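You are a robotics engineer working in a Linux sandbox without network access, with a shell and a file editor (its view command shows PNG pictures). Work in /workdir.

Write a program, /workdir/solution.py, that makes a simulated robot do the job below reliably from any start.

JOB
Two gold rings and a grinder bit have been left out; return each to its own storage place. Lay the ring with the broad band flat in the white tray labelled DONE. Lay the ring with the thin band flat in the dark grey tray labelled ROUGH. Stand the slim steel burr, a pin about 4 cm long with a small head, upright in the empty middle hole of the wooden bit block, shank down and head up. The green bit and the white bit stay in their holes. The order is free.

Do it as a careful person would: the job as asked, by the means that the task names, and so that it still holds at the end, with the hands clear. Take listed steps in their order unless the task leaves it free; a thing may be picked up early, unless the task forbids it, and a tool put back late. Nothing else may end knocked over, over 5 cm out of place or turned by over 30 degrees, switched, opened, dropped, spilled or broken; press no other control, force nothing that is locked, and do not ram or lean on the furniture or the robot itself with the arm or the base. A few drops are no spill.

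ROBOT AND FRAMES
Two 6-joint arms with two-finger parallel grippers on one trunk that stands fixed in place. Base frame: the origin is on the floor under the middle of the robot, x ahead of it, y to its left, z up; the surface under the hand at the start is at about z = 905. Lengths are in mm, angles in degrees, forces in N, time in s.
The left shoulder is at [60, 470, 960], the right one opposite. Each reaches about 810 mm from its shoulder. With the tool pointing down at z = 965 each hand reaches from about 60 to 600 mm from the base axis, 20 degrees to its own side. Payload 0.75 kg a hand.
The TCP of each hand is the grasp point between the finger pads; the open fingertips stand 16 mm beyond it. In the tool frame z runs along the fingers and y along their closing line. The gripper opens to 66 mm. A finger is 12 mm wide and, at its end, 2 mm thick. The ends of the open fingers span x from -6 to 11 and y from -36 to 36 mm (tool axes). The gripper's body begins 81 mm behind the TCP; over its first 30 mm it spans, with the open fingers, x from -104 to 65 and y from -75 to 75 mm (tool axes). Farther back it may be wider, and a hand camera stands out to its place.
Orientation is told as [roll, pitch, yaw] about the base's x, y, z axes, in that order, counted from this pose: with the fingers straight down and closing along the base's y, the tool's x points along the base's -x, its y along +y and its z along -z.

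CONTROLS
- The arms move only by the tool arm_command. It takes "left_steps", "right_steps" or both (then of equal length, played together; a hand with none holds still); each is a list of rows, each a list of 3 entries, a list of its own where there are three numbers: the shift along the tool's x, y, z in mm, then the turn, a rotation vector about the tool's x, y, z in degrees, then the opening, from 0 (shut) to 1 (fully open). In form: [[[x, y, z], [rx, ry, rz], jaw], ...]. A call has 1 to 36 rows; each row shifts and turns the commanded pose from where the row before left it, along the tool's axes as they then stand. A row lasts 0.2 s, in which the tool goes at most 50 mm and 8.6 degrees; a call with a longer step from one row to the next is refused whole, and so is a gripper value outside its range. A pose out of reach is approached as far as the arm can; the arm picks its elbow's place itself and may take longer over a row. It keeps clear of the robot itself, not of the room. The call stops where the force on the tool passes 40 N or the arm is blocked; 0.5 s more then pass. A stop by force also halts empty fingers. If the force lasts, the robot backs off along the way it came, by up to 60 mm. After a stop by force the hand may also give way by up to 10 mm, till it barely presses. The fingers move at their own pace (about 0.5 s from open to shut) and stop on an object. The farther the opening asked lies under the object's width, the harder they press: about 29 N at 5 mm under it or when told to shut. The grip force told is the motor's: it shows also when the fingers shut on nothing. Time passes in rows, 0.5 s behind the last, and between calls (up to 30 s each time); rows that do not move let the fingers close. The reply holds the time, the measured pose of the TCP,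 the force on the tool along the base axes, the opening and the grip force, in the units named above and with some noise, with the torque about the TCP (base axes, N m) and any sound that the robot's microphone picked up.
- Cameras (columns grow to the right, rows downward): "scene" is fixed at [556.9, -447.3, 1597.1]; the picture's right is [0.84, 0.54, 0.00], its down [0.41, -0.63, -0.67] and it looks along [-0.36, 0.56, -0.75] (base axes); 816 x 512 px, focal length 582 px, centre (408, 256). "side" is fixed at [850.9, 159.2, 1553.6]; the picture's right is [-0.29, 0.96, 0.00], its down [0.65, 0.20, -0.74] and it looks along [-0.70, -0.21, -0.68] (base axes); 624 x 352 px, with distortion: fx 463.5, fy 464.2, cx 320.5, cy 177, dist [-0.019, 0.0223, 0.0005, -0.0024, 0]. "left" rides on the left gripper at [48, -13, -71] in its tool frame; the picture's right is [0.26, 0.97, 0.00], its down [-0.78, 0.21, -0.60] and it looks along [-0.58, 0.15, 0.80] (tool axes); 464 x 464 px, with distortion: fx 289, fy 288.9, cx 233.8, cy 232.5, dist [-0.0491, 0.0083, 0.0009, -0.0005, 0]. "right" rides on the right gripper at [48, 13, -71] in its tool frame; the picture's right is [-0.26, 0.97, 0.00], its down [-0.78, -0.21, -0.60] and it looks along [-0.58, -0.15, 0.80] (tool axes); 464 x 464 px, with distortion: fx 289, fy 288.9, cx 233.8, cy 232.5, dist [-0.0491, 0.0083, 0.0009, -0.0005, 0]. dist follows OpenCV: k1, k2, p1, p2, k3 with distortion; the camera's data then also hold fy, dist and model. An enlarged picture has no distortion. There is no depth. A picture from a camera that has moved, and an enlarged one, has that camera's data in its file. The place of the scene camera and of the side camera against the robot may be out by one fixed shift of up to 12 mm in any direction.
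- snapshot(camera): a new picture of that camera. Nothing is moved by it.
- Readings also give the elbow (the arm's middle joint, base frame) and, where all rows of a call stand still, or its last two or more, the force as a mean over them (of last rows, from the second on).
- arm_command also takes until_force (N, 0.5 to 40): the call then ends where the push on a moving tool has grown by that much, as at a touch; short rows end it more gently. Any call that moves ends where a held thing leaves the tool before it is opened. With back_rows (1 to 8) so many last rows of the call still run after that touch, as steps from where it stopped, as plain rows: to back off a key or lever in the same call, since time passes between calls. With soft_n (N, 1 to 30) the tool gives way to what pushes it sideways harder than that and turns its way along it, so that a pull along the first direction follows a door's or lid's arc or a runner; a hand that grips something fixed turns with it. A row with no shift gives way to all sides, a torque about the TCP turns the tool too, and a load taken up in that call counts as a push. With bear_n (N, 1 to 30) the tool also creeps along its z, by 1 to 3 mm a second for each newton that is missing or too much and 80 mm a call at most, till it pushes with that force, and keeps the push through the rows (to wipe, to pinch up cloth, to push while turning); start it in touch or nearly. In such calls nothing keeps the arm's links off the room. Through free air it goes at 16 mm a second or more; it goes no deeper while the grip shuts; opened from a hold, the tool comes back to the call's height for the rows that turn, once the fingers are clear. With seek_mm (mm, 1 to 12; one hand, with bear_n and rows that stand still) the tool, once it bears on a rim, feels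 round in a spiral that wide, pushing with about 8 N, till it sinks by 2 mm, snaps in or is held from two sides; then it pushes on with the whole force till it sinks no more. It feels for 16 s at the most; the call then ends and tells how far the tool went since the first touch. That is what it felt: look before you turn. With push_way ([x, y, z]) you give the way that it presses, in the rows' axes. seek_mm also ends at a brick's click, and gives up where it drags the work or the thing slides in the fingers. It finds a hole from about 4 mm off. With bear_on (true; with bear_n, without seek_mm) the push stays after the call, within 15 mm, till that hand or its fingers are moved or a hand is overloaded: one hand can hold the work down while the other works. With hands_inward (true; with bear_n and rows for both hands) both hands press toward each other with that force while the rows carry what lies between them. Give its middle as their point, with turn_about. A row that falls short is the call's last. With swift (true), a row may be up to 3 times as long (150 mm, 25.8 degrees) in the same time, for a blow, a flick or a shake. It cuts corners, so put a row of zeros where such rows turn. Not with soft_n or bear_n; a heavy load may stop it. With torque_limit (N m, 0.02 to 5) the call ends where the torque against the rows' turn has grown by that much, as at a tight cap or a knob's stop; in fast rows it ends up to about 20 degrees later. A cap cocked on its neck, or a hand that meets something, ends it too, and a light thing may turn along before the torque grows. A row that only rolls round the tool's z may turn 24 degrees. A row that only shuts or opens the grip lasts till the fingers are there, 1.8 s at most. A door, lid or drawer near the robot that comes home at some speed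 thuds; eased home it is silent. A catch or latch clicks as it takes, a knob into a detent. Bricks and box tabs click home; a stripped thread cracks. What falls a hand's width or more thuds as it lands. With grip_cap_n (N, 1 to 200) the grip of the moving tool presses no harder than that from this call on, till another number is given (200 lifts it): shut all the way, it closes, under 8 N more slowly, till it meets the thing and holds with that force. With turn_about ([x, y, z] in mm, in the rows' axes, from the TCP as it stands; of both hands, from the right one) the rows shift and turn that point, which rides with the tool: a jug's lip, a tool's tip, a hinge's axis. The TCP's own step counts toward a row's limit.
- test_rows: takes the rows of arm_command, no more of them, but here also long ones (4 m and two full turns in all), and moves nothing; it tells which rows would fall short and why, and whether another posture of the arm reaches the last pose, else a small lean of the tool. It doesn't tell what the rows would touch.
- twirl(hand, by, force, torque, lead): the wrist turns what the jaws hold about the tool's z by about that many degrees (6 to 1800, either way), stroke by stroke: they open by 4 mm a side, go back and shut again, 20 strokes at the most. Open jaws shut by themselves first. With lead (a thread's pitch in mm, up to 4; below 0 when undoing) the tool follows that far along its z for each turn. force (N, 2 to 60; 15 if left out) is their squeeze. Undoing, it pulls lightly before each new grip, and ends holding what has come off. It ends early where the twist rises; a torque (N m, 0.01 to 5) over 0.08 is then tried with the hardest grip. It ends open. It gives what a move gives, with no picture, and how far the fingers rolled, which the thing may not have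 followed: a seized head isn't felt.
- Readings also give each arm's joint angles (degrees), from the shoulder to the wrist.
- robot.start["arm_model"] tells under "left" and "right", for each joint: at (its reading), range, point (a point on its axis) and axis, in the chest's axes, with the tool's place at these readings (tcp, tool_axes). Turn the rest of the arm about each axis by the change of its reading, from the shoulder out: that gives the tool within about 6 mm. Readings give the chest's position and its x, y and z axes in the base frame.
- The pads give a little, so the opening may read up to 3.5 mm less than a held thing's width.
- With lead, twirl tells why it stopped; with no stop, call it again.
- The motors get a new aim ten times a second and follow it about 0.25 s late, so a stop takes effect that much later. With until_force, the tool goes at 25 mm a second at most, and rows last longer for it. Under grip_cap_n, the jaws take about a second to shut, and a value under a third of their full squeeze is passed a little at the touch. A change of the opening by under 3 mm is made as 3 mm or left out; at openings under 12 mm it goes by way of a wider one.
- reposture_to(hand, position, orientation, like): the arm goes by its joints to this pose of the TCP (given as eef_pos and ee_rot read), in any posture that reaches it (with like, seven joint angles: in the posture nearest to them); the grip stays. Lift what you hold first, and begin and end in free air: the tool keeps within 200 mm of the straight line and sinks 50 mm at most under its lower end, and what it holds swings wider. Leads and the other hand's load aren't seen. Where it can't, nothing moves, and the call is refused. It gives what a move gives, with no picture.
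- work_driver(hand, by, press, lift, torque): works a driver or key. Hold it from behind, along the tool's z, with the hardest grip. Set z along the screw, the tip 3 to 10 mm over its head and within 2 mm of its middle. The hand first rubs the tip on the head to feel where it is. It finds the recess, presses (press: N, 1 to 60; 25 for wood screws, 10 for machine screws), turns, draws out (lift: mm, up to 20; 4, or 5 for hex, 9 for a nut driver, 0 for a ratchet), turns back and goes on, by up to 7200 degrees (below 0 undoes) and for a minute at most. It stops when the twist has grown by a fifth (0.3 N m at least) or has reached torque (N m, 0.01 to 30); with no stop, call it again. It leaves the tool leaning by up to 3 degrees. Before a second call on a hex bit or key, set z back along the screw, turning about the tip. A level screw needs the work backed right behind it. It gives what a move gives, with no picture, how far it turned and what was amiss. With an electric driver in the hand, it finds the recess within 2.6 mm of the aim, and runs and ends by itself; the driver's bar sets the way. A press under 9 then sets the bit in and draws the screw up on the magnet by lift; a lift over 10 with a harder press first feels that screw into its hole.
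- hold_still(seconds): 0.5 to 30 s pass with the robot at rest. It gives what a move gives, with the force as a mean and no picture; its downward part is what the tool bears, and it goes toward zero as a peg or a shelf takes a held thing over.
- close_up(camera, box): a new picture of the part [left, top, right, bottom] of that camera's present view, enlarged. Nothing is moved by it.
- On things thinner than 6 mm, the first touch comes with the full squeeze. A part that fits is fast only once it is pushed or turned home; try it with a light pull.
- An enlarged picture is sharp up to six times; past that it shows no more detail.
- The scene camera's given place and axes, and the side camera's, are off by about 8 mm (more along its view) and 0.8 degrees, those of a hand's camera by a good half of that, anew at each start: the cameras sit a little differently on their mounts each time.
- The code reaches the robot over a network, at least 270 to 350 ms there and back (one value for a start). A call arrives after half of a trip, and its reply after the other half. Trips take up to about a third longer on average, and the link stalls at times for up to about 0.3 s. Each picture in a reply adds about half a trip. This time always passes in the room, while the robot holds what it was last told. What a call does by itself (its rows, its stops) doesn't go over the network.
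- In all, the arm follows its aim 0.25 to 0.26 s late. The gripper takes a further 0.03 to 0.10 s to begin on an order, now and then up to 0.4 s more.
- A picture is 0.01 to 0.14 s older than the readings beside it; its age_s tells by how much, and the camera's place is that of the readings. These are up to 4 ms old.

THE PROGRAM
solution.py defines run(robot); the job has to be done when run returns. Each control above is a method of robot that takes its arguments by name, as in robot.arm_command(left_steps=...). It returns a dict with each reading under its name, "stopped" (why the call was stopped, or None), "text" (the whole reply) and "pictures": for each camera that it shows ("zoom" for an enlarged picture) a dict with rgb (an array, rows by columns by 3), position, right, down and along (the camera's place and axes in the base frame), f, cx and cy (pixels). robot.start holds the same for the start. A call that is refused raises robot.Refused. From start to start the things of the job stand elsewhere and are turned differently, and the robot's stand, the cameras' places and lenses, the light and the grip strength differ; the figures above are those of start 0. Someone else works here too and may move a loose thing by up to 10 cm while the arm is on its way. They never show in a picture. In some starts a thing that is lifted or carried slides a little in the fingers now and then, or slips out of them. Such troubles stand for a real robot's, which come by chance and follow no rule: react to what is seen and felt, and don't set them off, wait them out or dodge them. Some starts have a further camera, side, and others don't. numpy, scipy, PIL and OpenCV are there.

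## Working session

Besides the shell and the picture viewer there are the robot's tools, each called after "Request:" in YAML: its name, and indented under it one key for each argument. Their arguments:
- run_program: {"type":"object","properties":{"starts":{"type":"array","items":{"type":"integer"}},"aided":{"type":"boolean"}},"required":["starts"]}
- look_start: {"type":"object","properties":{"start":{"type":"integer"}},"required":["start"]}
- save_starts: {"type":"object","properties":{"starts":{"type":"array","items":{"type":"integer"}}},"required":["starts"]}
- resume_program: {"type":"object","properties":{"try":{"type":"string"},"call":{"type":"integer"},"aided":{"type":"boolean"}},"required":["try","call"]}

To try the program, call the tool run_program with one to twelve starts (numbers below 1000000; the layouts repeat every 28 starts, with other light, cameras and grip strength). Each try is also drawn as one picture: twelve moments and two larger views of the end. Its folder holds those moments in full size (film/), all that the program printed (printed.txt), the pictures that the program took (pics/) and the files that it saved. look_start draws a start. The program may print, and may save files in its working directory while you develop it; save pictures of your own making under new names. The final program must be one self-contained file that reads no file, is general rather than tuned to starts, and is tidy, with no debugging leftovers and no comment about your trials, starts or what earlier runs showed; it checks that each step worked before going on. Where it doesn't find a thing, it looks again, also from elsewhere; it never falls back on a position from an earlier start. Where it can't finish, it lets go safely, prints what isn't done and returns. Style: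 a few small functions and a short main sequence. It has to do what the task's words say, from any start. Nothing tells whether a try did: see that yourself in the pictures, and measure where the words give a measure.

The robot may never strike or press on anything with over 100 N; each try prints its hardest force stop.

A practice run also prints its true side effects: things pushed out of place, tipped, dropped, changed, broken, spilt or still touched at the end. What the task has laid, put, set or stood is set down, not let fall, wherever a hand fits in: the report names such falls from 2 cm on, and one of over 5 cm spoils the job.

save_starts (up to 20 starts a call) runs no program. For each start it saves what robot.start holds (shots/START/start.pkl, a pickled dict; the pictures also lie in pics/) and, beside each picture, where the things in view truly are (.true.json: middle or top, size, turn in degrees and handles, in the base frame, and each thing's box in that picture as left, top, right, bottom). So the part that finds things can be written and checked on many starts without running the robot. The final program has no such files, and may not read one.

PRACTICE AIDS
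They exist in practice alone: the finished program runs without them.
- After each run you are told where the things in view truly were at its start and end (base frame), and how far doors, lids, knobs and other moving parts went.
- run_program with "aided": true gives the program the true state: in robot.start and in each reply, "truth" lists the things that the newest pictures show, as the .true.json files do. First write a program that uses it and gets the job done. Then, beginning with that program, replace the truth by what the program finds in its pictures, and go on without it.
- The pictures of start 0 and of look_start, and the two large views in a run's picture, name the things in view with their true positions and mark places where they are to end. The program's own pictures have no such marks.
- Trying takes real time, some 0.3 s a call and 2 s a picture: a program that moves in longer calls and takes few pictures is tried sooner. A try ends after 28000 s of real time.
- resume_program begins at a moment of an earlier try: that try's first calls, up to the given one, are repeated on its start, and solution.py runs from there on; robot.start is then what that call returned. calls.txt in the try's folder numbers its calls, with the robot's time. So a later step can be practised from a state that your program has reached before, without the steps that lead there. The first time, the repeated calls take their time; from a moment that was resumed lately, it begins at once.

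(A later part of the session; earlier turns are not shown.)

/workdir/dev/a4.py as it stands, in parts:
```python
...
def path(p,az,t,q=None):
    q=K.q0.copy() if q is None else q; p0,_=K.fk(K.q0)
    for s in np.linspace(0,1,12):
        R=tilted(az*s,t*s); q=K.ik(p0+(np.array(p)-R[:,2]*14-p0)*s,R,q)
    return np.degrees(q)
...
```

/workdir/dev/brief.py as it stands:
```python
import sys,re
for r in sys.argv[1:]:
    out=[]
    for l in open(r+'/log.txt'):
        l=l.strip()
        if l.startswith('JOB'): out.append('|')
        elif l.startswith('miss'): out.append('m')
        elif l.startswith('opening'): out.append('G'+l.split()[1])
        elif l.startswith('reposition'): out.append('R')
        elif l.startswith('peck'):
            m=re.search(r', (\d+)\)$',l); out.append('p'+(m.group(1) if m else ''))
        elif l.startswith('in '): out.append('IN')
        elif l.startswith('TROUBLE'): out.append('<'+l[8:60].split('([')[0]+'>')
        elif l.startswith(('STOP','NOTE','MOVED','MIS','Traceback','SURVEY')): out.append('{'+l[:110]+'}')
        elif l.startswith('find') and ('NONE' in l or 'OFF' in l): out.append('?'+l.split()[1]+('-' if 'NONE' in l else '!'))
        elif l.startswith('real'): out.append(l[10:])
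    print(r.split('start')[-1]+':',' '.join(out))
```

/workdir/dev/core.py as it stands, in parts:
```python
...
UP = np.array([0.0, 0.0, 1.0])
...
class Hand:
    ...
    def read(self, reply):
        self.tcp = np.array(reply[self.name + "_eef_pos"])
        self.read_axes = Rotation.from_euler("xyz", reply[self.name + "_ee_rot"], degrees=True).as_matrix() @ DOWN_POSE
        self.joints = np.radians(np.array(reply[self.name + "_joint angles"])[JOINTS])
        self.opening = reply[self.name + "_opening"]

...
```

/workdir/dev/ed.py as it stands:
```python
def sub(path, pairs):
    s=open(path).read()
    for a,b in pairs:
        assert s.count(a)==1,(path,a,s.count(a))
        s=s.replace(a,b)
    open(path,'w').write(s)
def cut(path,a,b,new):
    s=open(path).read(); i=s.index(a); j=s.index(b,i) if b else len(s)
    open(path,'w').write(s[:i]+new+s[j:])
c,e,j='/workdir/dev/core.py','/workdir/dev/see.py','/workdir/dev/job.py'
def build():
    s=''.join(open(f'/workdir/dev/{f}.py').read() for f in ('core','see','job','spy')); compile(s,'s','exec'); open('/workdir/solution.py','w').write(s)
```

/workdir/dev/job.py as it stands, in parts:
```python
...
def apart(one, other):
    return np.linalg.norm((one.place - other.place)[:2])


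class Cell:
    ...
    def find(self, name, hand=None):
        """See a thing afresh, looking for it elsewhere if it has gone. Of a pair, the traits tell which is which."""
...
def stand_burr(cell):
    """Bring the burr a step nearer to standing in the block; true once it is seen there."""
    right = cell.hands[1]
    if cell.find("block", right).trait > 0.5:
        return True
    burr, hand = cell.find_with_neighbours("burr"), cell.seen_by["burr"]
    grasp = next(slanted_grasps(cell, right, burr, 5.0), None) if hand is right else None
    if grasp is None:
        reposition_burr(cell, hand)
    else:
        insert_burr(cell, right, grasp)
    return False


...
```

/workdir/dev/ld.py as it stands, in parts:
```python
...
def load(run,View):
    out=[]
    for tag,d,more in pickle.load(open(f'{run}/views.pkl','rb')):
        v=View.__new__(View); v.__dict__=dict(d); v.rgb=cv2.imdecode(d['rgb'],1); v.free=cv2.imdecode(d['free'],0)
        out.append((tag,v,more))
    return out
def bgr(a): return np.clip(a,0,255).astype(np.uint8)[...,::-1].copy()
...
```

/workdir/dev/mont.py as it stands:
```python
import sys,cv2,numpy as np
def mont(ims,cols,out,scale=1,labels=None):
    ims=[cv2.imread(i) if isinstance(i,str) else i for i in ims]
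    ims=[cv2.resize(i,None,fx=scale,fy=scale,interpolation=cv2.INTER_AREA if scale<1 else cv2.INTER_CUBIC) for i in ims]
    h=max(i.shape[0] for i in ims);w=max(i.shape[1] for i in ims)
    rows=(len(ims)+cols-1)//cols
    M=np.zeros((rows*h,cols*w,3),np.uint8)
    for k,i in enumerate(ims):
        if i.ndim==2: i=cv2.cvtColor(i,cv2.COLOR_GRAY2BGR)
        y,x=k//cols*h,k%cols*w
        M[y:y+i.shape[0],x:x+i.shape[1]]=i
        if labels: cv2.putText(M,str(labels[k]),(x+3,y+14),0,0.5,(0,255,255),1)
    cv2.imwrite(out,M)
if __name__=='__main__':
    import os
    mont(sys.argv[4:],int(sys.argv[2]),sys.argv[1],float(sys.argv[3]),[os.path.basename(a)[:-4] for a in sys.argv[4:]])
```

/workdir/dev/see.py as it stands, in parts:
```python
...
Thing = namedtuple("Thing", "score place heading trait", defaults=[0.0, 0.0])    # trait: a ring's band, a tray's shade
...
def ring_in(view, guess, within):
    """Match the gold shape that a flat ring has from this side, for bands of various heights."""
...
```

View /workdir/out/m1.png

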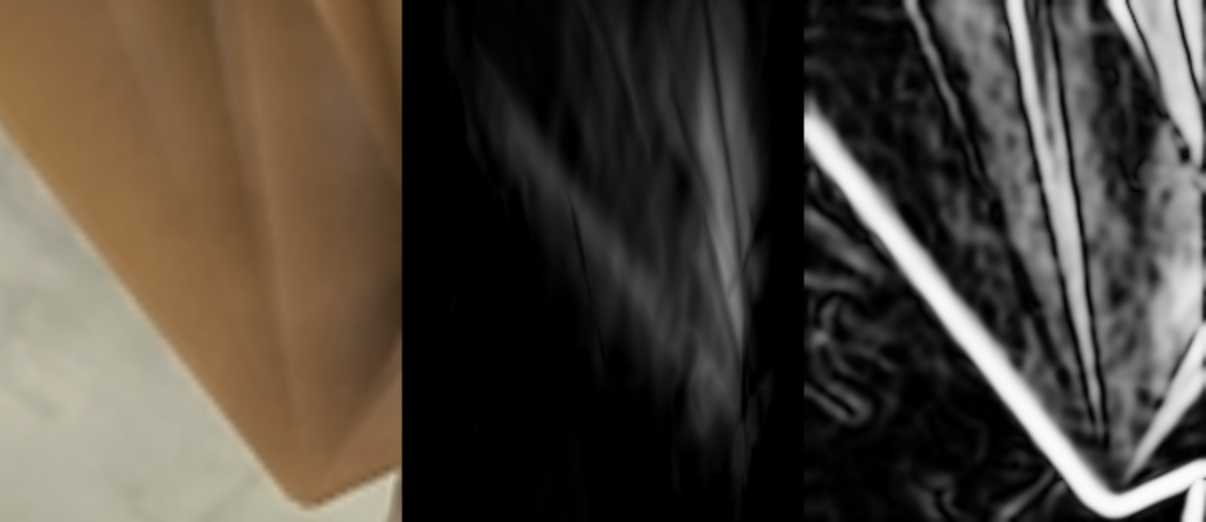

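```bash
cd /workdir/dev; python3 - <<E
from ed import *
sub(j,[('''    if cell.find("block", right).trait > 0.5:
        return True
''','''    block = cell.find("block", right)
    if block.trait > 0.5 and "burr" in cell.things and apart(block, cell.things["burr"]) < 40:
        return True
''')])
build()
E
```

```text
(no output)
```

Request:
run_program:
  starts: [38,41]
  aided: true

```text
start 38: the program ran to its end; ended at 462 s after 217 calls; force stops 0; side effects: none; picture: runs/020_start38/film.png
truly, at the start (base frame, mm): broad cast ring middle [292.0, 137.0, 908.0], turned 7.0 degrees; white ring tray top [426.0, 277.0, 908.0], turned 29.0 degrees; rough ring middle [321.0, 15.0, 907.0], turned 98.0 degrees; grey ring tray top [402.0, 11.0, 908.0], turned 76.0 degrees; steel burr bit middle [339.0, -100.0, 908.0], turned 90.0 degrees; bit block middle hole top [308.0, -213.0, 915.0], turned 73.0 degrees; white felt bob middle [317.0, -184.0, 935.0], turned 73.0 degrees; green rubber point middle [300.0, -241.0, 936.0], turned 73.0 degrees; wooden bit block middle [308.0, -213.0, 915.0], turned 73.0 degrees; grey ring tray middle [402.0, 11.0, 913.0], turned 76.0 degrees; white ring tray middle [426.0, 277.0, 913.0], turned 29.0 degrees; wooden ring stick middle [518.0, 60.0, 916.0], turned 94.0 degrees; blow gun trigger middle [522.0, -213.0, 914.0], turned to -0.0 degrees (shut 0.0, open 14.0); blue blow gun middle [546.0, -185.0, 914.0], turned 90.0 degrees; yellow polishing cloth middle [602.0, 203.0, 906.0], its own corners [[690.0, 118.0, 906.0], [686.0, 286.0, 907.0], [519.0, 284.0, 908.0], [522.0, 117.0, 906.0]], 100% lying open; red rouge bar middle [600.0, -10.0, 916.0], turned 100.0 degrees
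truly, at the end (base frame, mm): broad cast ring middle [425.0, 280.0, 912.0], turned 38.0 degrees; white ring tray top [428.0, 280.0, 908.0], turned 29.0 degrees; rough ring middle [401.0, 15.0, 911.0], turned 84.0 degrees; grey ring tray top [402.0, 11.0, 908.0], turned 75.0 degrees; steel burr bit middle [308.0, -213.0, 934.0], turned 62.0 degrees; bit block middle hole top [308.0, -214.0, 915.0], turned 73.0 degrees; green rubber point middle [299.0, -244.0, 936.0], turned 72.0 degrees; wooden bit block middle [308.0, -214.0, 915.0], turned 73.0 degrees; white felt bob middle [317.0, -186.0, 935.0], turned 72.0 degrees; white ring tray middle [428.0, 280.0, 913.0], turned 29.0 degrees; red air cock middle [558.0, -520.0, 967.0], turned to 90.0 degrees (shut 0.0, open 90.0); blow gun trigger middle [522.0, -213.0, 914.0], turned to -0.0 degrees (shut 0.0, open 14.0); blue blow gun middle [546.0, -185.0, 914.0], turned 90.0 degrees; blue blow gun hose middle [618.0, -298.0, 910.0]; yellow polishing cloth middle [602.0, 203.0, 906.0], its own corners [[690.0, 118.0, 906.0], [686.0, 286.0, 907.0], [519.0, 284.0, 908.0], [522.0, 117.0, 906.0]], 100% lying open; grey ring tray middle [402.0, 11.0, 913.0], turned 75.0 degrees
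truly, parts that move: blow gun trigger turns from 0 (shut) to 14 (open) degrees: -0 at the start, -0 to -0 on the way, -0 at the end; red air cock turns from 0 (shut) to 90 (open) degrees: 90 at the start, 90 to 90 on the way, 90 at the end; bench scale tare button slides from 0 (shut) to 2 (open) mm: -0 at the start, -0 to -0 on the way, -0 at the end; press ram slides from 0 (shut) to 42 (open) mm: 0 at the start, 0 to 0 on the way, 0 at the end

start 41: the program ran to its end; ended at 1319 s after 698 calls; force stops 0; side effects: none; picture: runs/020_start41/film.png
truly, at the start (base frame, mm): broad cast ring middle [323.0, 107.0, 908.0], turned 80.0 degrees; white ring tray top [394.0, 267.0, 908.0], turned 153.0 degrees; rough ring middle [272.0, -48.0, 907.0], turned 133.0 degrees; grey ring tray top [391.0, 2.0, 908.0], turned -85.0 degrees; steel burr bit middle [339.0, -100.0, 908.0], turned 90.0 degrees; bit block middle hole top [395.0, -288.0, 915.0], turned -41.0 degrees; green rubber point middle [372.0, -270.0, 936.0], turned -41.0 degrees; white felt bob middle [418.0, -308.0, 935.0], turned -41.0 degrees; wooden bit block middle [395.0, -288.0, 915.0], turned -41.0 degrees; grey ring tray middle [391.0, 2.0, 913.0], turned -85.0 degrees; white ring tray middle [394.0, 267.0, 913.0], turned 153.0 degrees; blow gun trigger middle [522.0, -213.0, 914.0], turned to -0.0 degrees (shut 0.0, open 14.0); blue blow gun middle [546.0, -185.0, 914.0], turned 90.0 degrees; wooden ring stick middle [518.0, 60.0, 916.0], turned 94.0 degrees; red rouge bar middle [600.0, -10.0, 916.0], turned 100.0 degrees; blue blow gun hose middle [618.0, -298.0, 910.0]
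truly, at the end (base frame, mm): broad cast ring middle [392.0, 264.0, 912.0], turned 105.0 degrees; white ring tray top [392.0, 263.0, 908.0], turned 153.0 degrees; rough ring middle [386.0, 0.0, 911.0], turned 154.0 degrees; grey ring tray top [389.0, 1.0, 908.0], turned -85.0 degrees; steel burr bit middle [308.0, -147.0, 907.0], turned 74.0 degrees; bit block middle hole top [395.0, -288.0, 915.0], turned -41.0 degrees; green rubber point middle [372.0, -270.0, 936.0], turned -41.0 degrees; white felt bob middle [418.0, -308.0, 935.0], turned -41.0 degrees; wooden bit block middle [395.0, -288.0, 915.0], turned -41.0 degrees; white ring tray middle [392.0, 263.0, 913.0], turned 153.0 degrees; bench scale tare button middle [534.0, 525.0, 924.0], slid to -0.0 (shut 0.0, open 2.0); blow gun trigger middle [522.0, -213.0, 914.0], turned to -0.0 degrees (shut 0.0, open 14.0); red air cock middle [558.0, -520.0, 967.0], turned to 90.0 degrees (shut 0.0, open 90.0); blue blow gun middle [546.0, -185.0, 914.0], turned 90.0 degrees; blue blow gun hose middle [618.0, -298.0, 910.0]; yellow polishing cloth middle [602.0, 202.0, 906.0], its own corners [[690.0, 118.0, 906.0], [686.0, 285.0, 907.0], [519.0, 283.0, 908.0], [522.0, 117.0, 906.0]], 100% lying open
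truly, parts that move: blow gun trigger turns from 0 (shut) to 14 (open) degrees: -0 at the start, -0 to -0 on the way, -0 at the end; bench scale tare button slides from 0 (shut) to 2 (open) mm: -0 at the start, -0 to -0 on the way, -0 at the end; red air cock turns from 0 (shut) to 90 (open) degrees: 90 at the start, 90 to 90 on the way, 90 at the end; press ram slides from 0 (shut) to 42 (open) mm: 0 at the start, 0 to 0 on the way, 0 at the end
Not done: the thin ring is not in the grey tray (the thin ring is nowhere to be seen).
Not done: the burr does not stand in the block (the burr is not lying where it was).
```

```bash
cd /workdir; python3 dev/brief.py runs/020*; cat runs/020_start38/log.txt | cut -c1-170 | tail -n +22
```

```text
38: {SURVEY 1} ?white! ?grey! <the white tray was taken for the grey tray > ?broad! ?thin! <the broad ring was taken for the thin ring > | m G20.0 | m G18.7 | R m m G1.6 m m G1.8 p4 IN | | | 682 cpu 68
41: {SURVEY 1} ?white! ?grey! <the white tray was taken for the grey tray > | m G18.7 | m G19.4 | R m G1.8 m m G1.8 <the burr's shank is not where it should be > m <the burr is not lying where it was > <the burr is not lying where it was > <the burr is not lying where it was > <the burr is not lying where it was > | | ?thin- {SURVEY 2} ?thin- ?thin- {SURVEY 3} ?thin- ?thin- <the thin ring is nowhere to be seen > ?thin- ?thin- {SURVEY 4} ?thin- {SURVEY 5} ?thin- ?thin- <the thin ring is nowhere to be seen > ?thin- ?thin- {SURVEY 6} ?thin- {SURVEY 7} ?thin- <the thin ring is nowhere to be seen > ?thin- {SURVEY 8} ?thin- ?thin- {SURVEY 9} ?thin- <the thin ring is nowhere to be seen > ?thin- {SURVEY 10} ?thin- ?thin- {SURVEY 11} ?thin- <the thin ring is nowhere to be seen > ?thin- {SURVEY 12} ?thin- ?thin- ?thin- {SURVEY 13} ?thin- ?thin-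 <the thin ring is nowhere to be seen > | <the burr is not lying where it was > <the burr is not lying where it was > <the burr is not lying where it was > <the burr is not lying where it was > <the burr is not lying where it was > <the burr is not lying where it was > 1810 cpu 131
 leads block [(0.71, 309.0, -217.0)]
 find block right 0.66 [ 308.03 -215.11] h72 t0.50 d[ 0. -2.]
 leads burr [(0.83, 337.0, -103.0), (0.78, 528.0, -40.0), (0.71, 323.0, -176.0), (0.68, 518.0, 51.0), (0.67, 431.0, -65.0)]
   rods [Thing(score=np.float32(0.69989), place=array([ 339.31, -102.91,  907.  ]), heading=np.float64(182.31958985328674), trait=0.0)] [Thing(score=np.float32(0.56233025
 find burr right 0.56 [ 341.4  -101.63] h3 t0.53 d[ 2. -2.]
JOB the broad ring is not in the white tray
 find white tray left 0.63 [423.59 278.6 ] h29 t0.06 d[-2.  2.]
 find broad ring left 0.76 [291.29 139.62] h0 t5.58 d[-1.  3.]
  sight broad ring 0.67 [292.26 138.34] h0 t6.38 d[0. 1.]
   touch [10.11  6.14  3.37  1.38  0.18  0.18  0.18]
  sight broad ring 0.67 [292.45 138.24] h0 t6.52 d[0. 1.]
  miss [1.99 0.34 0.06] [ 0.    0.   -0.18] 0.0
  opening 20.0
   touch [15.04 11.36  9.08  5.4   4.11  2.02  0.83  0.73  0.63]
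 find white tray left 0.59 [425.02 281.37] h29 t0.03 d[-3.  1.]
 find broad ring left 0.72 [426.21 279.7 ] h0 t5.97 d[ 1. -0.]
JOB the thin ring is not in the grey tray
 find grey tray left 0.60 [402.68  16.27] h75 t-0.53 d[1. 5.]
 find thin ring left 0.82 [321.33  16.7 ] h0 t3.52 d[0. 2.]
  sight thin ring 0.73 [323.02  15.28] h0 t4.02 d[2. 0.]
   touch [11.42 10.32  3.97  4.16  0.47  0.47  0.48]
  sight thin ring 0.76 [323.28  15.16] h0 t3.68 d[2. 0.]
  miss [0.82 0.31 0.05] [ 0.    0.   -0.66] 0.0
  opening 18.7
   touch [15.83 15.43 11.52 10.72  7.12  4.91  1.61  1.41  1.32]
 find grey tray left 0.59 [384.77  21.63] h75 t-0.54 d[-17.  11.]
 find thin ring left 0.73 [403.7   14.31] h0 t3.90 d[ 3. -1.]
JOB the burr does not stand in the block
 find block right 0.64 [ 308.01 -215.8 ] h72 t0.49 d[ 0. -3.]
   rods [Thing(score=np.float32(0.7191298), place=array([ 339.45, -102.96,  907.  ]), heading=np.float64(182.7071762084961), trait=0.0)] [Thing(score=np.float32(0.5832084
 find burr right 0.58 [ 340.79 -101.45] h3 t0.53 d[ 2. -1.]
  reposition [ 340.79 -101.45  905.      3.26    0.  ] [ 340. -120.  905.  -20.    0.]
  sight burr 0.52 [ 337.7  -102.54] h2 t0.53 d[-1. -3.]
   touch [8.51 5.32 4.82 1.63 1.43 1.43]
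  sight burr 0.58 [ 339.08 -103.26] h-1 t0.21 d[ 0. -3.]
  miss [2.85 0.61 0.08] [ 0.    0.   -1.43] -3.1676884554326534
   touch [-0.01 -0.01 -0.02]
  sight burr 0.57 [ 338.57 -103.31] h-1 t0.34 d[-0. -3.]
  miss [0.44 0.21 0.01] [ 0.    0.   -1.41] -0.2646428123116493
  opening 1.6
   touch [14.59 11.9  10.8   7.7   3.22  2.42  1.13  0.04 -0.17 -0.17]
 find block right 0.66 [ 307.09 -215.98] h72 t0.54 d[-1. -3.]
   rods [Thing(score=np.float32(0.8162247), place=array([ 338.38, -121.28,  907.  ]), heading=np.float64(161.24380752444267), trait=0.0)] [Thing(score=np.float32(0.537057
 find burr right 0.54 [ 340.48 -120.35] h-16 t0.33 d[ 1. -2.]
  sight burr 0.48 [ 339.98 -119.9 ] h-19 t0.41 d[ 1. -2.]
   touch [8.67 3.64 3.42 3.87 3.46 3.53]
  sight burr 0.50 [ 341.47 -119.94] h-19 t0.35 d[ 2. -2.]
  miss [2.55 2.24 0.44] [ 0.    0.   -4.94] -0.14089523255825043
   touch [-0.23 -0.31 -0.28]
  sight burr 0.51 [ 341.69 -119.73] h-19 t0.35 d[ 3. -2.]
  miss [1.02 1.06 0.34] [ 0.    0.   -4.65] 0.043180192820727825
  opening 1.8
  end [10.16 -0.16  9.74] 0.79
  heading -17.869564518332474 ahead 45.77047817054348 block 72.13043548166752
  hole [ 307.88 -217.69  925.  ] 0.97
  hole [ 306.88 -217.35  925.  ] 0.96
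  end [10.31 -0.12  9.88] 0.9
   touch [ 5.63  4.73  2.01  0.34 -1.46 -1.66 -1.75]
  triang [ 309.93 -218.73  923.06] touch [ 310.98 -214.26  921.33]
  hole [ 312.57 -219.73  921.33] 0.96
   touch [ 4.19  1.58  0.1   0.12 -4.2  -6.13]
  peck 0.3 [-0.75 -1.65 -6.12] ([308.0, -214.0, 938.0], 4)
  in [-1.22 -1.34 -6.12] ([308.0, -214.0, 938.0], 4)
 find block right 0.62 [ 300.92 -221.72] h71 t0.86 d[-7. -8.]
JOB the broad ring is not in the white tray
 find white tray left 0.58 [424.68 281.26] h29 t0.04 d[-3.  1.]
 find broad ring left 0.74 [425.61 279.79] h0 t5.80 d[ 1. -0.]
JOB the thin ring is not in the grey tray
 find grey tray left 0.57 [402.54  16.87] h75 t-0.53 d[1. 6.]
 find thin ring left 0.72 [404.02  13.95] h0 t4.09 d[ 3. -1.]
JOB the burr does not stand in the block
 find block right 0.56 [ 300.59 -222.18] h71 t0.85 d[-7. -8.]
real time 682 cpu 68
```

```bash
cd /workdir; cat runs/020_start41/log.txt | grep -v 'rods\|touch' | cut -c1-170 | tail -n +18 | head -120
```

```text
 leads block [(0.71, 391.0, -306.0)]
 find block right 0.48 [ 393.99 -300.53] h140 t0.02 d[ -1. -13.]
 leads burr [(0.85, 344.0, -106.0), (0.7, 515.0, 45.0), (0.66, 389.0, -259.0), (0.65, 519.0, -28.0), (0.64, 519.0, 250.0)]
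 find burr right 0.62 [ 350.74 -105.39] h3 t0.49 d[12. -5.]
JOB the broad ring is not in the white tray
 find white tray left 0.72 [393.3  266.22] h153 t-0.06 d[-1. -1.]
 find broad ring left 0.73 [323.25 105.12] h0 t6.13 d[ 0. -2.]
  sight broad ring 0.66 [323.73 105.89] h0 t5.68 d[ 1. -1.]
  sight broad ring 0.69 [323.5  106.49] h0 t6.36 d[ 1. -1.]
  miss [1.13 0.7  0.17] [ 0.    0.   -0.38] 0.0
  opening 18.7
 find white tray left 0.70 [391.75 262.34] h153 t-0.08 d[-0. -1.]
 find broad ring left 0.68 [394.56 260.31] h0 t7.00 d[ 3. -4.]
JOB the thin ring is not in the grey tray
 find grey tray left 0.71 [389.57   0.65] h94 t-0.79 d[-1. -1.]
 find thin ring left 0.80 [272.86 -49.23] h0 t3.39 d[ 1. -1.]
  sight thin ring 0.81 [273.15 -48.53] h0 t3.70 d[ 1. -1.]
  sight thin ring 0.80 [273.83 -47.91] h0 t3.79 d[2. 0.]
  miss [1.05 1.11 0.12] [0.   0.   0.02] 0.0
  opening 19.4
 find grey tray left 0.67 [387.08  -0.6 ] h94 t-0.80 d[-2. -2.]
 find thin ring left 0.59 [389.36  -4.42] h0 t4.56 d[ 3. -4.]
JOB the burr does not stand in the block
 find block right 0.51 [ 394.87 -300.12] h140 t0.01 d[ -0. -12.]
 find burr right 0.60 [ 350.25 -105.55] h3 t0.53 d[11. -6.]
 find grey tray right 0.56 [398.04  -1.83] h92 t-0.71 d[ 9. -3.]
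  reposition [ 350.25 -105.55  905.      2.95    0.  ] [ 320. -140.  905.  -20.    0.]
  sight burr 0.48 [ 344.27 -104.98] h-0 t0.56 d[ 5. -5.]
  sight burr 0.56 [ 344.49 -105.12] h-1 t0.16 d[ 5. -5.]
  miss [1.56 2.22 0.17] [0.   0.   1.95] -0.36698517948389053
  opening 1.8
 find block right 0.56 [ 397.14 -299.8 ] h140 t0.02 d[  2. -12.]
 find burr right 0.59 [ 326.74 -145.71] h-18 t0.34 d[14. -4.]
  sight burr 0.56 [ 314.18 -148.97] h-20 t0.38 d[ 1. -7.]
  sight burr 0.56 [ 309.85 -151.21] h-20 t0.45 d[-3. -9.]
  miss [2.3  2.61 0.62] [ 0.    0.   10.58] 0.013611139263957739
  sight burr 0.60 [ 309.52 -151.43] h-20 t0.49 d[-3. -9.]
  miss [0.32 1.48 0.35] [ 0.    0.   10.68] -0.004122257698327303
  opening 1.8
  end [10.71 -3.1   9.68] 0.27
TROUBLE the burr's shank is not where it should be ([312.0, -145.0, 932.0], 88)
 find block right 0.58 [ 405.02 -295.1 ] h140 t0.02 d[10. -7.]
 find burr right 0.63 [ 329.08 -143.49] h-17 t0.23 d[21.  4.]
  sight burr 0.34 [ 334.2  -137.82] h-12 t0.43 d[26.  9.]
  sight burr 0.31 [ 343.81 -131.81] h-6 t0.14 d[36. 15.] OFF
  miss [9.66 6.56 0.62] [ 0.    0.   10.09] 6.021071689669043
  sight burr 0.30 [ 353.39 -125.12] h-2 t0.04 d[45. 22.] OFF
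TROUBLE the burr is not lying where it was ([308.0, -147.0, 907.0], 87)
 find block right 0.59 [ 403.75 -295.68] h140 t0.01 d[ 9. -8.]
 find burr right 0.61 [ 324.26 -146.79] h-18 t0.43 d[16.  0.]
  sight burr 0.42 [ 309.63 -155.48] h161 t0.50 d[ 2. -8.]
TROUBLE the burr is not lying where it was ([308.0, -147.0, 907.0], 87)
 find block right 0.60 [ 403.98 -295.33] h140 t0.01 d[ 9. -7.]
 find burr right 0.61 [ 327.54 -146.33] h-19 t0.30 d[20.  1.]
  sight burr 0.35 [ 333.15 -140.09] h-13 t0.43 d[25.  7.]
  sight burr 0.26 [ 342.77 -138.06] h-10 t0.16 d[35.  9.] OFF
TROUBLE the burr is not lying where it was ([308.0, -147.0, 907.0], 87)
 find block right 0.58 [ 404.47 -294.83] h140 t0.01 d[ 9. -7.]
 find burr right 0.61 [ 325.43 -145.73] h-18 t0.36 d[17.  1.]
  sight burr 0.33 [ 331.15 -139.49] h-12 t0.43 d[23.  8.]
  sight burr 0.30 [ 340.78 -135.06] h-9 t0.15 d[33. 12.] OFF
TROUBLE the burr is not lying where it was ([308.0, -147.0, 907.0], 87)
JOB the broad ring is not in the white tray
 find white tray left 0.69 [391.56 262.11] h153 t-0.08 d[-0. -1.]
 find broad ring left 0.68 [394.63 260.41] h0 t6.58 d[ 3. -4.]
JOB the thin ring is not in the grey tray
 find grey tray right 0.52 [402.21  -0.07] h93 t-0.70 d[13. -1.]
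 find thin ring right NONE ([386.0, 0.0, 911.0], 0)
SURVEY 2
 leads thin ring [(0.85, 388.0, -4.0), (0.71, 421.0, -2.0)]
 find thin ring right NONE ([386.0, 0.0, 911.0], 0)
 find thin ring right NONE ([386.0, 0.0, 911.0], 0)
SURVEY 3
 leads thin ring [(0.89, 388.0, -3.0), (0.45, 521.0, 218.0)]
 find thin ring right NONE ([386.0, 0.0, 911.0], 0)
 find thin ring right NONE ([386.0, 0.0, 911.0], 0)
TROUBLE the thin ring is nowhere to be seen ([308.0, -147.0, 907.0], 87)
 leads thin ring [(0.89, 388.0, -3.0), (0.45, 521.0, 218.0)]
 find thin ring right NONE ([386.0, 0.0, 911.0], 0)
 find thin ring left NONE ([386.0, 0.0, 911.0], 0)
SURVEY 4
 leads thin ring [(0.89, 388.0, -4.0)]
 find thin ring right NONE ([386.0, 0.0, 911.0], 0)
SURVEY 5
 leads thin ring [(0.88, 388.0, -4.0), (0.71, 424.0, -0.0)]
 find thin ring right NONE ([386.0, 0.0, 911.0], 0)
 find thin ring right NONE ([386.0, 0.0, 911.0], 0)
TROUBLE the thin ring is nowhere to be seen ([308.0, -147.0, 907.0], 87)
 leads thin ring [(0.88, 388.0, -4.0), (0.71, 424.0, -0.0)]
 find thin ring right NONE ([386.0, 0.0, 911.0], 0)
 find thin ring right NONE ([386.0, 0.0, 911.0], 0)
SURVEY 6
 leads thin ring [(0.9, 388.0, -3.0)]
 find thin ring right NONE ([386.0, 0.0, 911.0], 0)
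SURVEY 7
 leads thin ring [(0.89, 388.0, -5.0)]
 find thin ring right NONE ([386.0, 0.0, 911.0], 0)
TROUBLE the thin ring is nowhere to be seen ([308.0, -147.0, 907.0], 87)
 leads thin ring [(0.89, 388.0, -5.0)]
 find thin ring right NONE ([386.0, 0.0, 911.0], 0)
SURVEY 8
 leads thin ring [(0.87, 388.0, -4.0), (0.6, 423.0, -0.0)]
 find thin ring right NONE ([386.0, 0.0, 911.0], 0)
 find thin ring right NONE ([386.0, 0.0, 911.0], 0)
SURVEY 9
 leads thin ring [(0.88, 388.0, -4.0)]
 find thin ring right NONE ([386.0, 0.0, 911.0], 0)
TROUBLE the thin ring is nowhere to be seen ([308.0, -147.0, 907.0], 87)
 leads thin ring [(0.88, 388.0, -4.0)]
 find thin ring right NONE ([386.0, 0.0, 911.0], 0)
SURVEY 10
 leads thin ring [(0.86, 389.0, -4.0), (0.7, 422.0, -2.0)]
 find thin ring right NONE ([386.0, 0.0, 911.0], 0)
 find thin ring right NONE ([386.0, 0.0, 911.0], 0)
SURVEY 11
 leads thin ring [(0.88, 388.0, -3.0)]
 find thin ring right NONE ([386.0, 0.0, 911.0], 0)
TROUBLE the thin ring is nowhere to be seen ([308.0, -147.0, 907.0], 87)
 leads thin ring [(0.88, 388.0, -3.0)]
 find thin ring right NONE ([386.0, 0.0, 911.0], 0)
```

```bash
cd /workdir; cat > dev/pick.py <<'E'
import sys; sys.path.insert(0,'/workdir/dev')
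from ld import *
class View: pass
cols=int(sys.argv[1]); scale=float(sys.argv[2]); ims=[];lab=[]
for a in sys.argv[3:]:
    r,ks=a.split(':'); L=load(glob.glob('/workdir/runs/*'+r)[-1] if False else 'runs/'+r,View)
    if ks=='?': print([(k,t,m.get('name','')) for k,(t,v,m) in enumerate(L)][:110]); continue
    for k in eval('['+ks+']'):
        tag,v,m=L[k]; im=bgr(v.rgb); im[cv2.Canny(v.free*255,50,100)>0]=(0,0,255)
        ims.append(im); lab.append(f'{r.split("start")[-1]}:{k} {tag} {m.get("name","")}')
if ims: mont(ims,cols,'/workdir/out/m1.png',scale,lab)
E
python3 dev/pick.py 4 0.8 020_start41:?
```

```text
[(0, 'survey', ''), (1, 'survey', ''), (2, 'survey', ''), (3, 'survey', ''), (4, 'survey', ''), (5, 'survey', ''), (6, 'survey', ''), (7, 'survey', ''), (8, 'survey', ''), (9, 'survey', ''), (10, 'close', 'white tray'), (11, 'close', 'grey tray'), (12, 'close', 'broad ring'), (13, 'close', 'thin ring'), (14, 'close', 'block'), (15, 'close', 'burr'), (16, 'close', 'white tray'), (17, 'close', 'broad ring'), (18, 'sight', 'broad ring'), (19, 'sight', 'broad ring'), (20, 'close', 'white tray'), (21, 'close', 'broad ring'), (22, 'close', 'grey tray'), (23, 'close', 'thin ring'), (24, 'sight', 'thin ring'), (25, 'sight', 'thin ring'), (26, 'close', 'grey tray'), (27, 'close', 'thin ring'), (28, 'close', 'block'), (29, 'close', 'burr'), (30, 'close', 'grey tray'), (31, 'sight', 'burr'), (32, 'sight', 'burr'), (33, 'close', 'block'), (34, 'close', 'burr'), (35, 'sight', 'burr'), (36, 'sight', 'burr'), (37, 'sight', 'burr'), (38, 'lifted', ''), (39, 'close', 'block'), (40, 'close', 'burr'), (41, 'sight', 'burr'), (42, 'sight', 'burr'), (43, 'sight', 'burr'), (44, 'close', 'block'), (45, 'close', 'burr'), (46, 'sight', 'burr'), (47, 'close', 'block'), (48, 'close', 'burr'),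 (49, 'sight', 'burr'), (50, 'sight', 'burr'), (51, 'close', 'block'), (52, 'close', 'burr'), (53, 'sight', 'burr'), (54, 'sight', 'burr'), (55, 'close', 'white tray'), (56, 'close', 'broad ring'), (57, 'close', 'grey tray'), (58, 'close', 'thin ring'), (59, 'survey', ''), (60, 'survey', ''), (61, 'survey', ''), (62, 'survey', ''), (63, 'survey', ''), (64, 'survey', ''), (65, 'survey', ''), (66, 'survey', ''), (67, 'survey', ''), (68, 'survey', ''), (69, 'close', 'thin ring'), (70, 'close', 'thin ring'), (71, 'survey', ''), (72, 'survey', ''), (73, 'survey', ''), (74, 'survey', ''), (75, 'survey', ''), (76, 'survey', ''), (77, 'survey', ''), (78, 'survey', ''), (79, 'survey', ''), (80, 'survey', ''), (81, 'close', 'thin ring'), (82, 'close', 'thin ring'), (83, 'close', 'thin ring'), (84, 'close', 'thin ring'), (85, 'survey', ''), (86, 'survey', ''), (87, 'survey', ''), (88, 'survey', ''), (89, 'survey', ''), (90, 'survey', ''), (91, 'survey', ''), (92, 'survey', ''), (93, 'survey', ''), (94, 'survey', ''), (95, 'close', 'thin ring'), (96, 'survey', ''), (97, 'survey', ''), (98, 'survey', ''), (99, 'survey', ''), (100, 'survey', ''), (101, 'survey', ''), (102, 'survey', ''), (103, 'survey', ''), (104, 'survey', ''), (105, 'survey', ''), (106, 'close', 'thin ring'), (107, 'close', 'thin ring'), (108, 'close', 'thin ring'), (109, 'close', 'thin ring')]
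```

```bash
cd /workdir; python3 dev/pick.py 4 0.8 020_start41:5,6,7,8,37,38,40,41,42,46,58,69
```

```text
(no output)
```

View /workdir/out/m1.png

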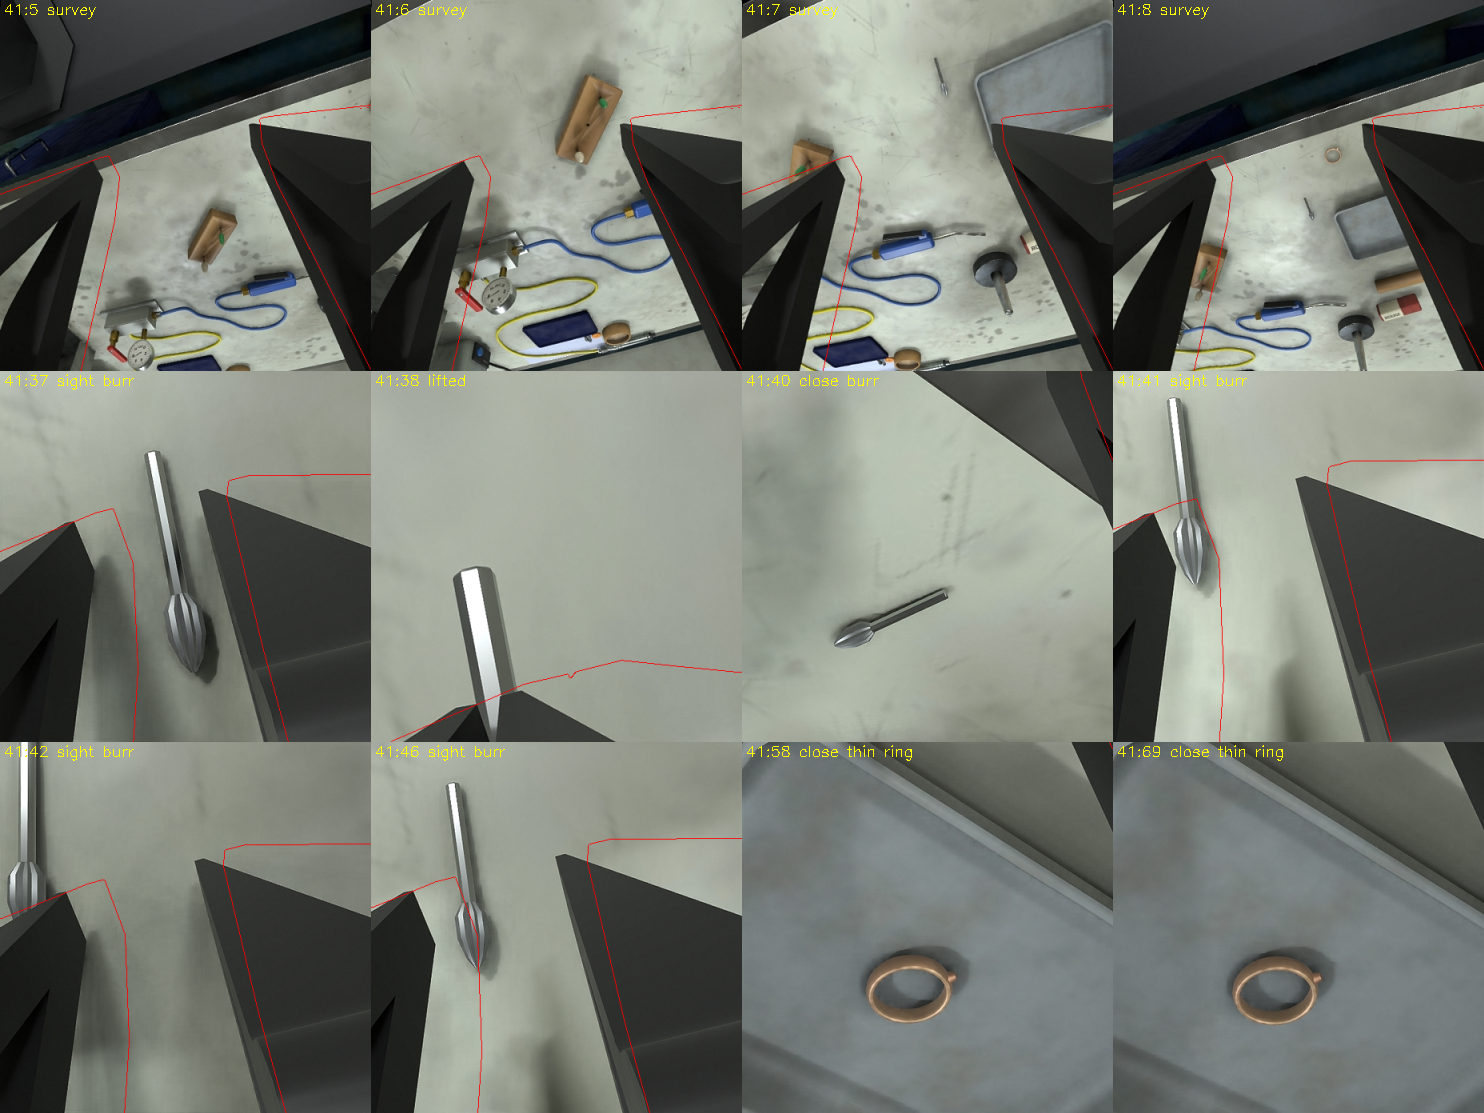

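```bash
cd /workdir; cat > dev/f2.py <<'E'
import sys; sys.path.insert(0,'/workdir/dev')
from ld import *
G={'say':print}; exec(open('dev/core.py').read()+open('dev/see.py').read(),G); globals().update(G)
L=load('runs/020_start41',View)
for k in (27,58,69,70):
    tag,v,m=L[k]; g=Thing(*m['guess'])
    print(k,g.place,v.place,[ (round(float(r.score),2),r.place,r.trait) for r in [ring_in(v,g._replace(place=g.place+dz*UP),30) for dz in (0,3,8,13,18)]])
E
python3 dev/f2.py
```

```text
27 [389.77   0.13 905.  ] [ 308.65  102.44 1058.85] [(0.59, array([389.36,  -4.42, 905.  ]), np.float64(4.560639780014753)), (0.71, array([387.78,  -2.27, 908.  ]), np.float64(3.882866643369198)), (0.86, array([385.16,   1.16, 913.  ]), np.float64(3.3423541486263275)), (0.88, array([382.67,   4.48, 918.  ]), np.float64(3.0)), (0.75, array([379.95,   8.02, 923.  ]), np.float64(3.0))]
58 [389.36  -4.42 905.  ] [ 304.88 -107.03 1052.78] [(0.35, array([408.78,   5.19, 905.  ]), np.float64(5.399198032915592)), (0.4, array([406.12,   3.29, 908.  ]), np.float64(5.508194404654205)), (0.55, array([402.05,  -0.52, 913.  ]), np.float64(4.809898912906647)), (0.75, array([398.55,  -4.21, 918.  ]), np.float64(3.917472317814827)), (0.87, array([395.12,  -7.93, 923.  ]), np.float64(3.50345675740391))]
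69 [388.01  -4.42 905.  ] [ 300.76 -108.56 1064.21] [(0.37, array([408.22,   4.2 , 905.  ]), np.float64(5.992298130411655)), (0.42, array([405.64,   2.21, 908.  ]), np.float64(5.8459479212760925)), (0.57, array([402.25,  -0.84, 913.  ]), np.float64(4.6273293644189835)), (0.76, array([398.72,  -4.44, 918.  ]), np.float64(3.9272999465465546)), (0.87, array([395.4,  -7.9, 923. ]), np.float64(3.4463107138872147))]
70 [420.89  -2.4  905.  ] [ 328.44 -102.69 1062.39] [(0.36, array([404.91,   2.93, 905.  ]), np.float64(4.508690466172993)), (0.42, array([402.85,   1.79, 908.  ]), np.float64(4.490788814611733)), (0.59, array([400.13,  -1.7 , 913.  ]), np.float64(3.87748259305954)), (0.79, array([397.83,  -4.84, 918.  ]), np.float64(3.0)), (0.88, array([395.27,  -8.32, 923.  ]), np.float64(3.0))]
```

```bash
cd /workdir; ls -d runs/01[5-9]* runs/020*; grep -h -A3 mounts runs/016_*/log.txt runs/017_*/log.txt | grep -v bias | tr -s ' ' | tr '\n' ' ' | sed 's/mounts/\n/g' | cut -c1-150
```

```text
runs/015_start12
runs/015_start4
runs/015_start5
runs/016_start1
runs/016_start20
runs/016_start8
runs/016_start9
runs/017_start11
runs/017_start15
runs/017_start2
runs/017_start21
runs/017_start24
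runs/017_start26
runs/017_start3
runs/017_start7
runs/017_start8
runs/017_start9
runs/018_start38
runs/018_start41
runs/018_start42
runs/019_start38
runs/019_start41
runs/020_start38
runs/020_start41

 [[ 2.2 8.96 0.91]  [-4.62 9.39 2.02]  [ 2.43 8.95 0.65]  [ 2.36 8.91 0.78]] -- 
 [[-1.65 -3.08 -4.58]  [-1.64 -3. -4.72]  [-1.69 -2.92 -4.74]  [-1.82 -3.01 -4.29]] -- 
 [[0.24 0.61 0.24]  [0.28 0.7 0.25]] 
 [[-8.11 -1.42 4.72]  [-8.16 -1.43 4.71]] JOB the broad ring is not in the white tray -- 
 [[ -2.87 -1.28 3.14]  [ -2.93 -1.21 3.26]  [-12.71 1.58 8.97]  [ -2.82 -1.25 3.02]] -- 
 [[-1.92 3.56 4.03]  [-6.14 1.62 6.23]  [-1.77 3.58 3.19]  [-2.07 3.4 4.15]] -- 
 [[ -0.66 0.05 -10.29]  [ -0.61 0.04 -10.28]  [ -0.74 0.09 -9.95]  [ -0.61 0.04 -10.28]] -- 
 [[-0.83 -4.24 7.22]  [-0.66 -4.29 6.77]  [-0.56 -4.33 6.66]  [-0.91 -4.28 7.11]] -- 
 [[-3.8 -2.86 8.46]  [-3.65 -3.06 8.63]] 
 [[ -1.58 -4.3 1.79]  [ 17.55 16.42 -41.6 ]  [ -4.33 -4.08 2.32]  [ -1.69 -4.32 2.04]] -- 
 [[-4.64 4.4 12.12]  [ 3.11 -1.52 2.23]  [ 3.16 -1.42 2.22]  [ 3.22 -1.61 1.73]] -- 
 [[ 3.97 -1.11 -2.61]  [ 3.76 -1.01 -2.92]  [-7.1 -0.44 3.97]  [ 3.96 -1.19 -2.47]] -- 
 [[ 2.67 -3.62 -6.65]  [-3.85 2.28 3.68]] 
 [[ 4.41 -2.63 0.37]  [ 4.33 -2.59 0.61]] JOB the broad ring is not in the white tray -- 
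 [[ -0.53 2.02 3.03]  [-12.97 6.58 12.58]  [ -0.5 1.92 2.67]] 
 [[ 1.54 1.44 -3.59]  [ 1.65 1.43 -3.6 ]] JOB the broad ring is not in the white tray -- 
 [[-0.95 0.77 5.33]  [-1.01 0.81 5.55]] 
 [[-6.71 -0.04 0.51]  [-6.66 0.07 0.52]] JOB the broad ring is not in the white tray -- 
 [[ -3.01 -1.08 -0.79]  [ -3.18 -1.26 -1.35]  [-10.78 -0.18 1.11]  [ -2.94 -1.31 -1.08]] -- 
 [[-1.13 -6.5 0.52]  [-1.05 -6.56 -0. ]  [-1.26 -6.59 0.25]  [-1.4 -6.69 0.9 ]] -- 
 [[ 4.62 -1.83 -1.7 ]  [ 4.56 -1.67 -1.98]  [ 20.7 -17.12 -29.65]  [ 4.74 -1.71 -1.72]] -- 
 [[-3.69 -0.54 3.96]  [-3.59 -0.41 3.72]  [-3.64 -0.41 3.72]  [-3.74 -0.57 3.84]] -- 
 [[-0.85 -5.48 -2.25]  [-0.86 -5.4 -2.1 ]  [-7.59 -3.5 1.46]  [-0.86 -5.5 -2.1 ]] -- 
 [[-2.81 -1.69 0.8 ]  [-2.7 -1.83 0.67]  [-2.7 -1.8 0.79]  [-2.75 -1.81 0.78]] -- 
 [[ -2.87 -1.28 3.14]  [ -2.93 -1.21 3.26]  [-12.67 1.61 8.88]  [ -2.87 -1.18 3.14]] -- 
 [[-1.86 3.54 3.91]  [-6.03 1.73 6.21]  [-1.77 3.5 3.3 ]  [-1.92 3.47 4.03]] -- 
 [[ -0.66 0.05 -10.29]  [ -0.73 0. -10.11]  [ -0.74 0.09 -9.95]  [ -0.66 0.16 -10.29]] -- 
 [[-0.78 -4.27 7.11]  [-0.6 -4.32 6.66]  [-0.66 -4.38 6.77]  [-0.76 -4.35 6.88]] 
```

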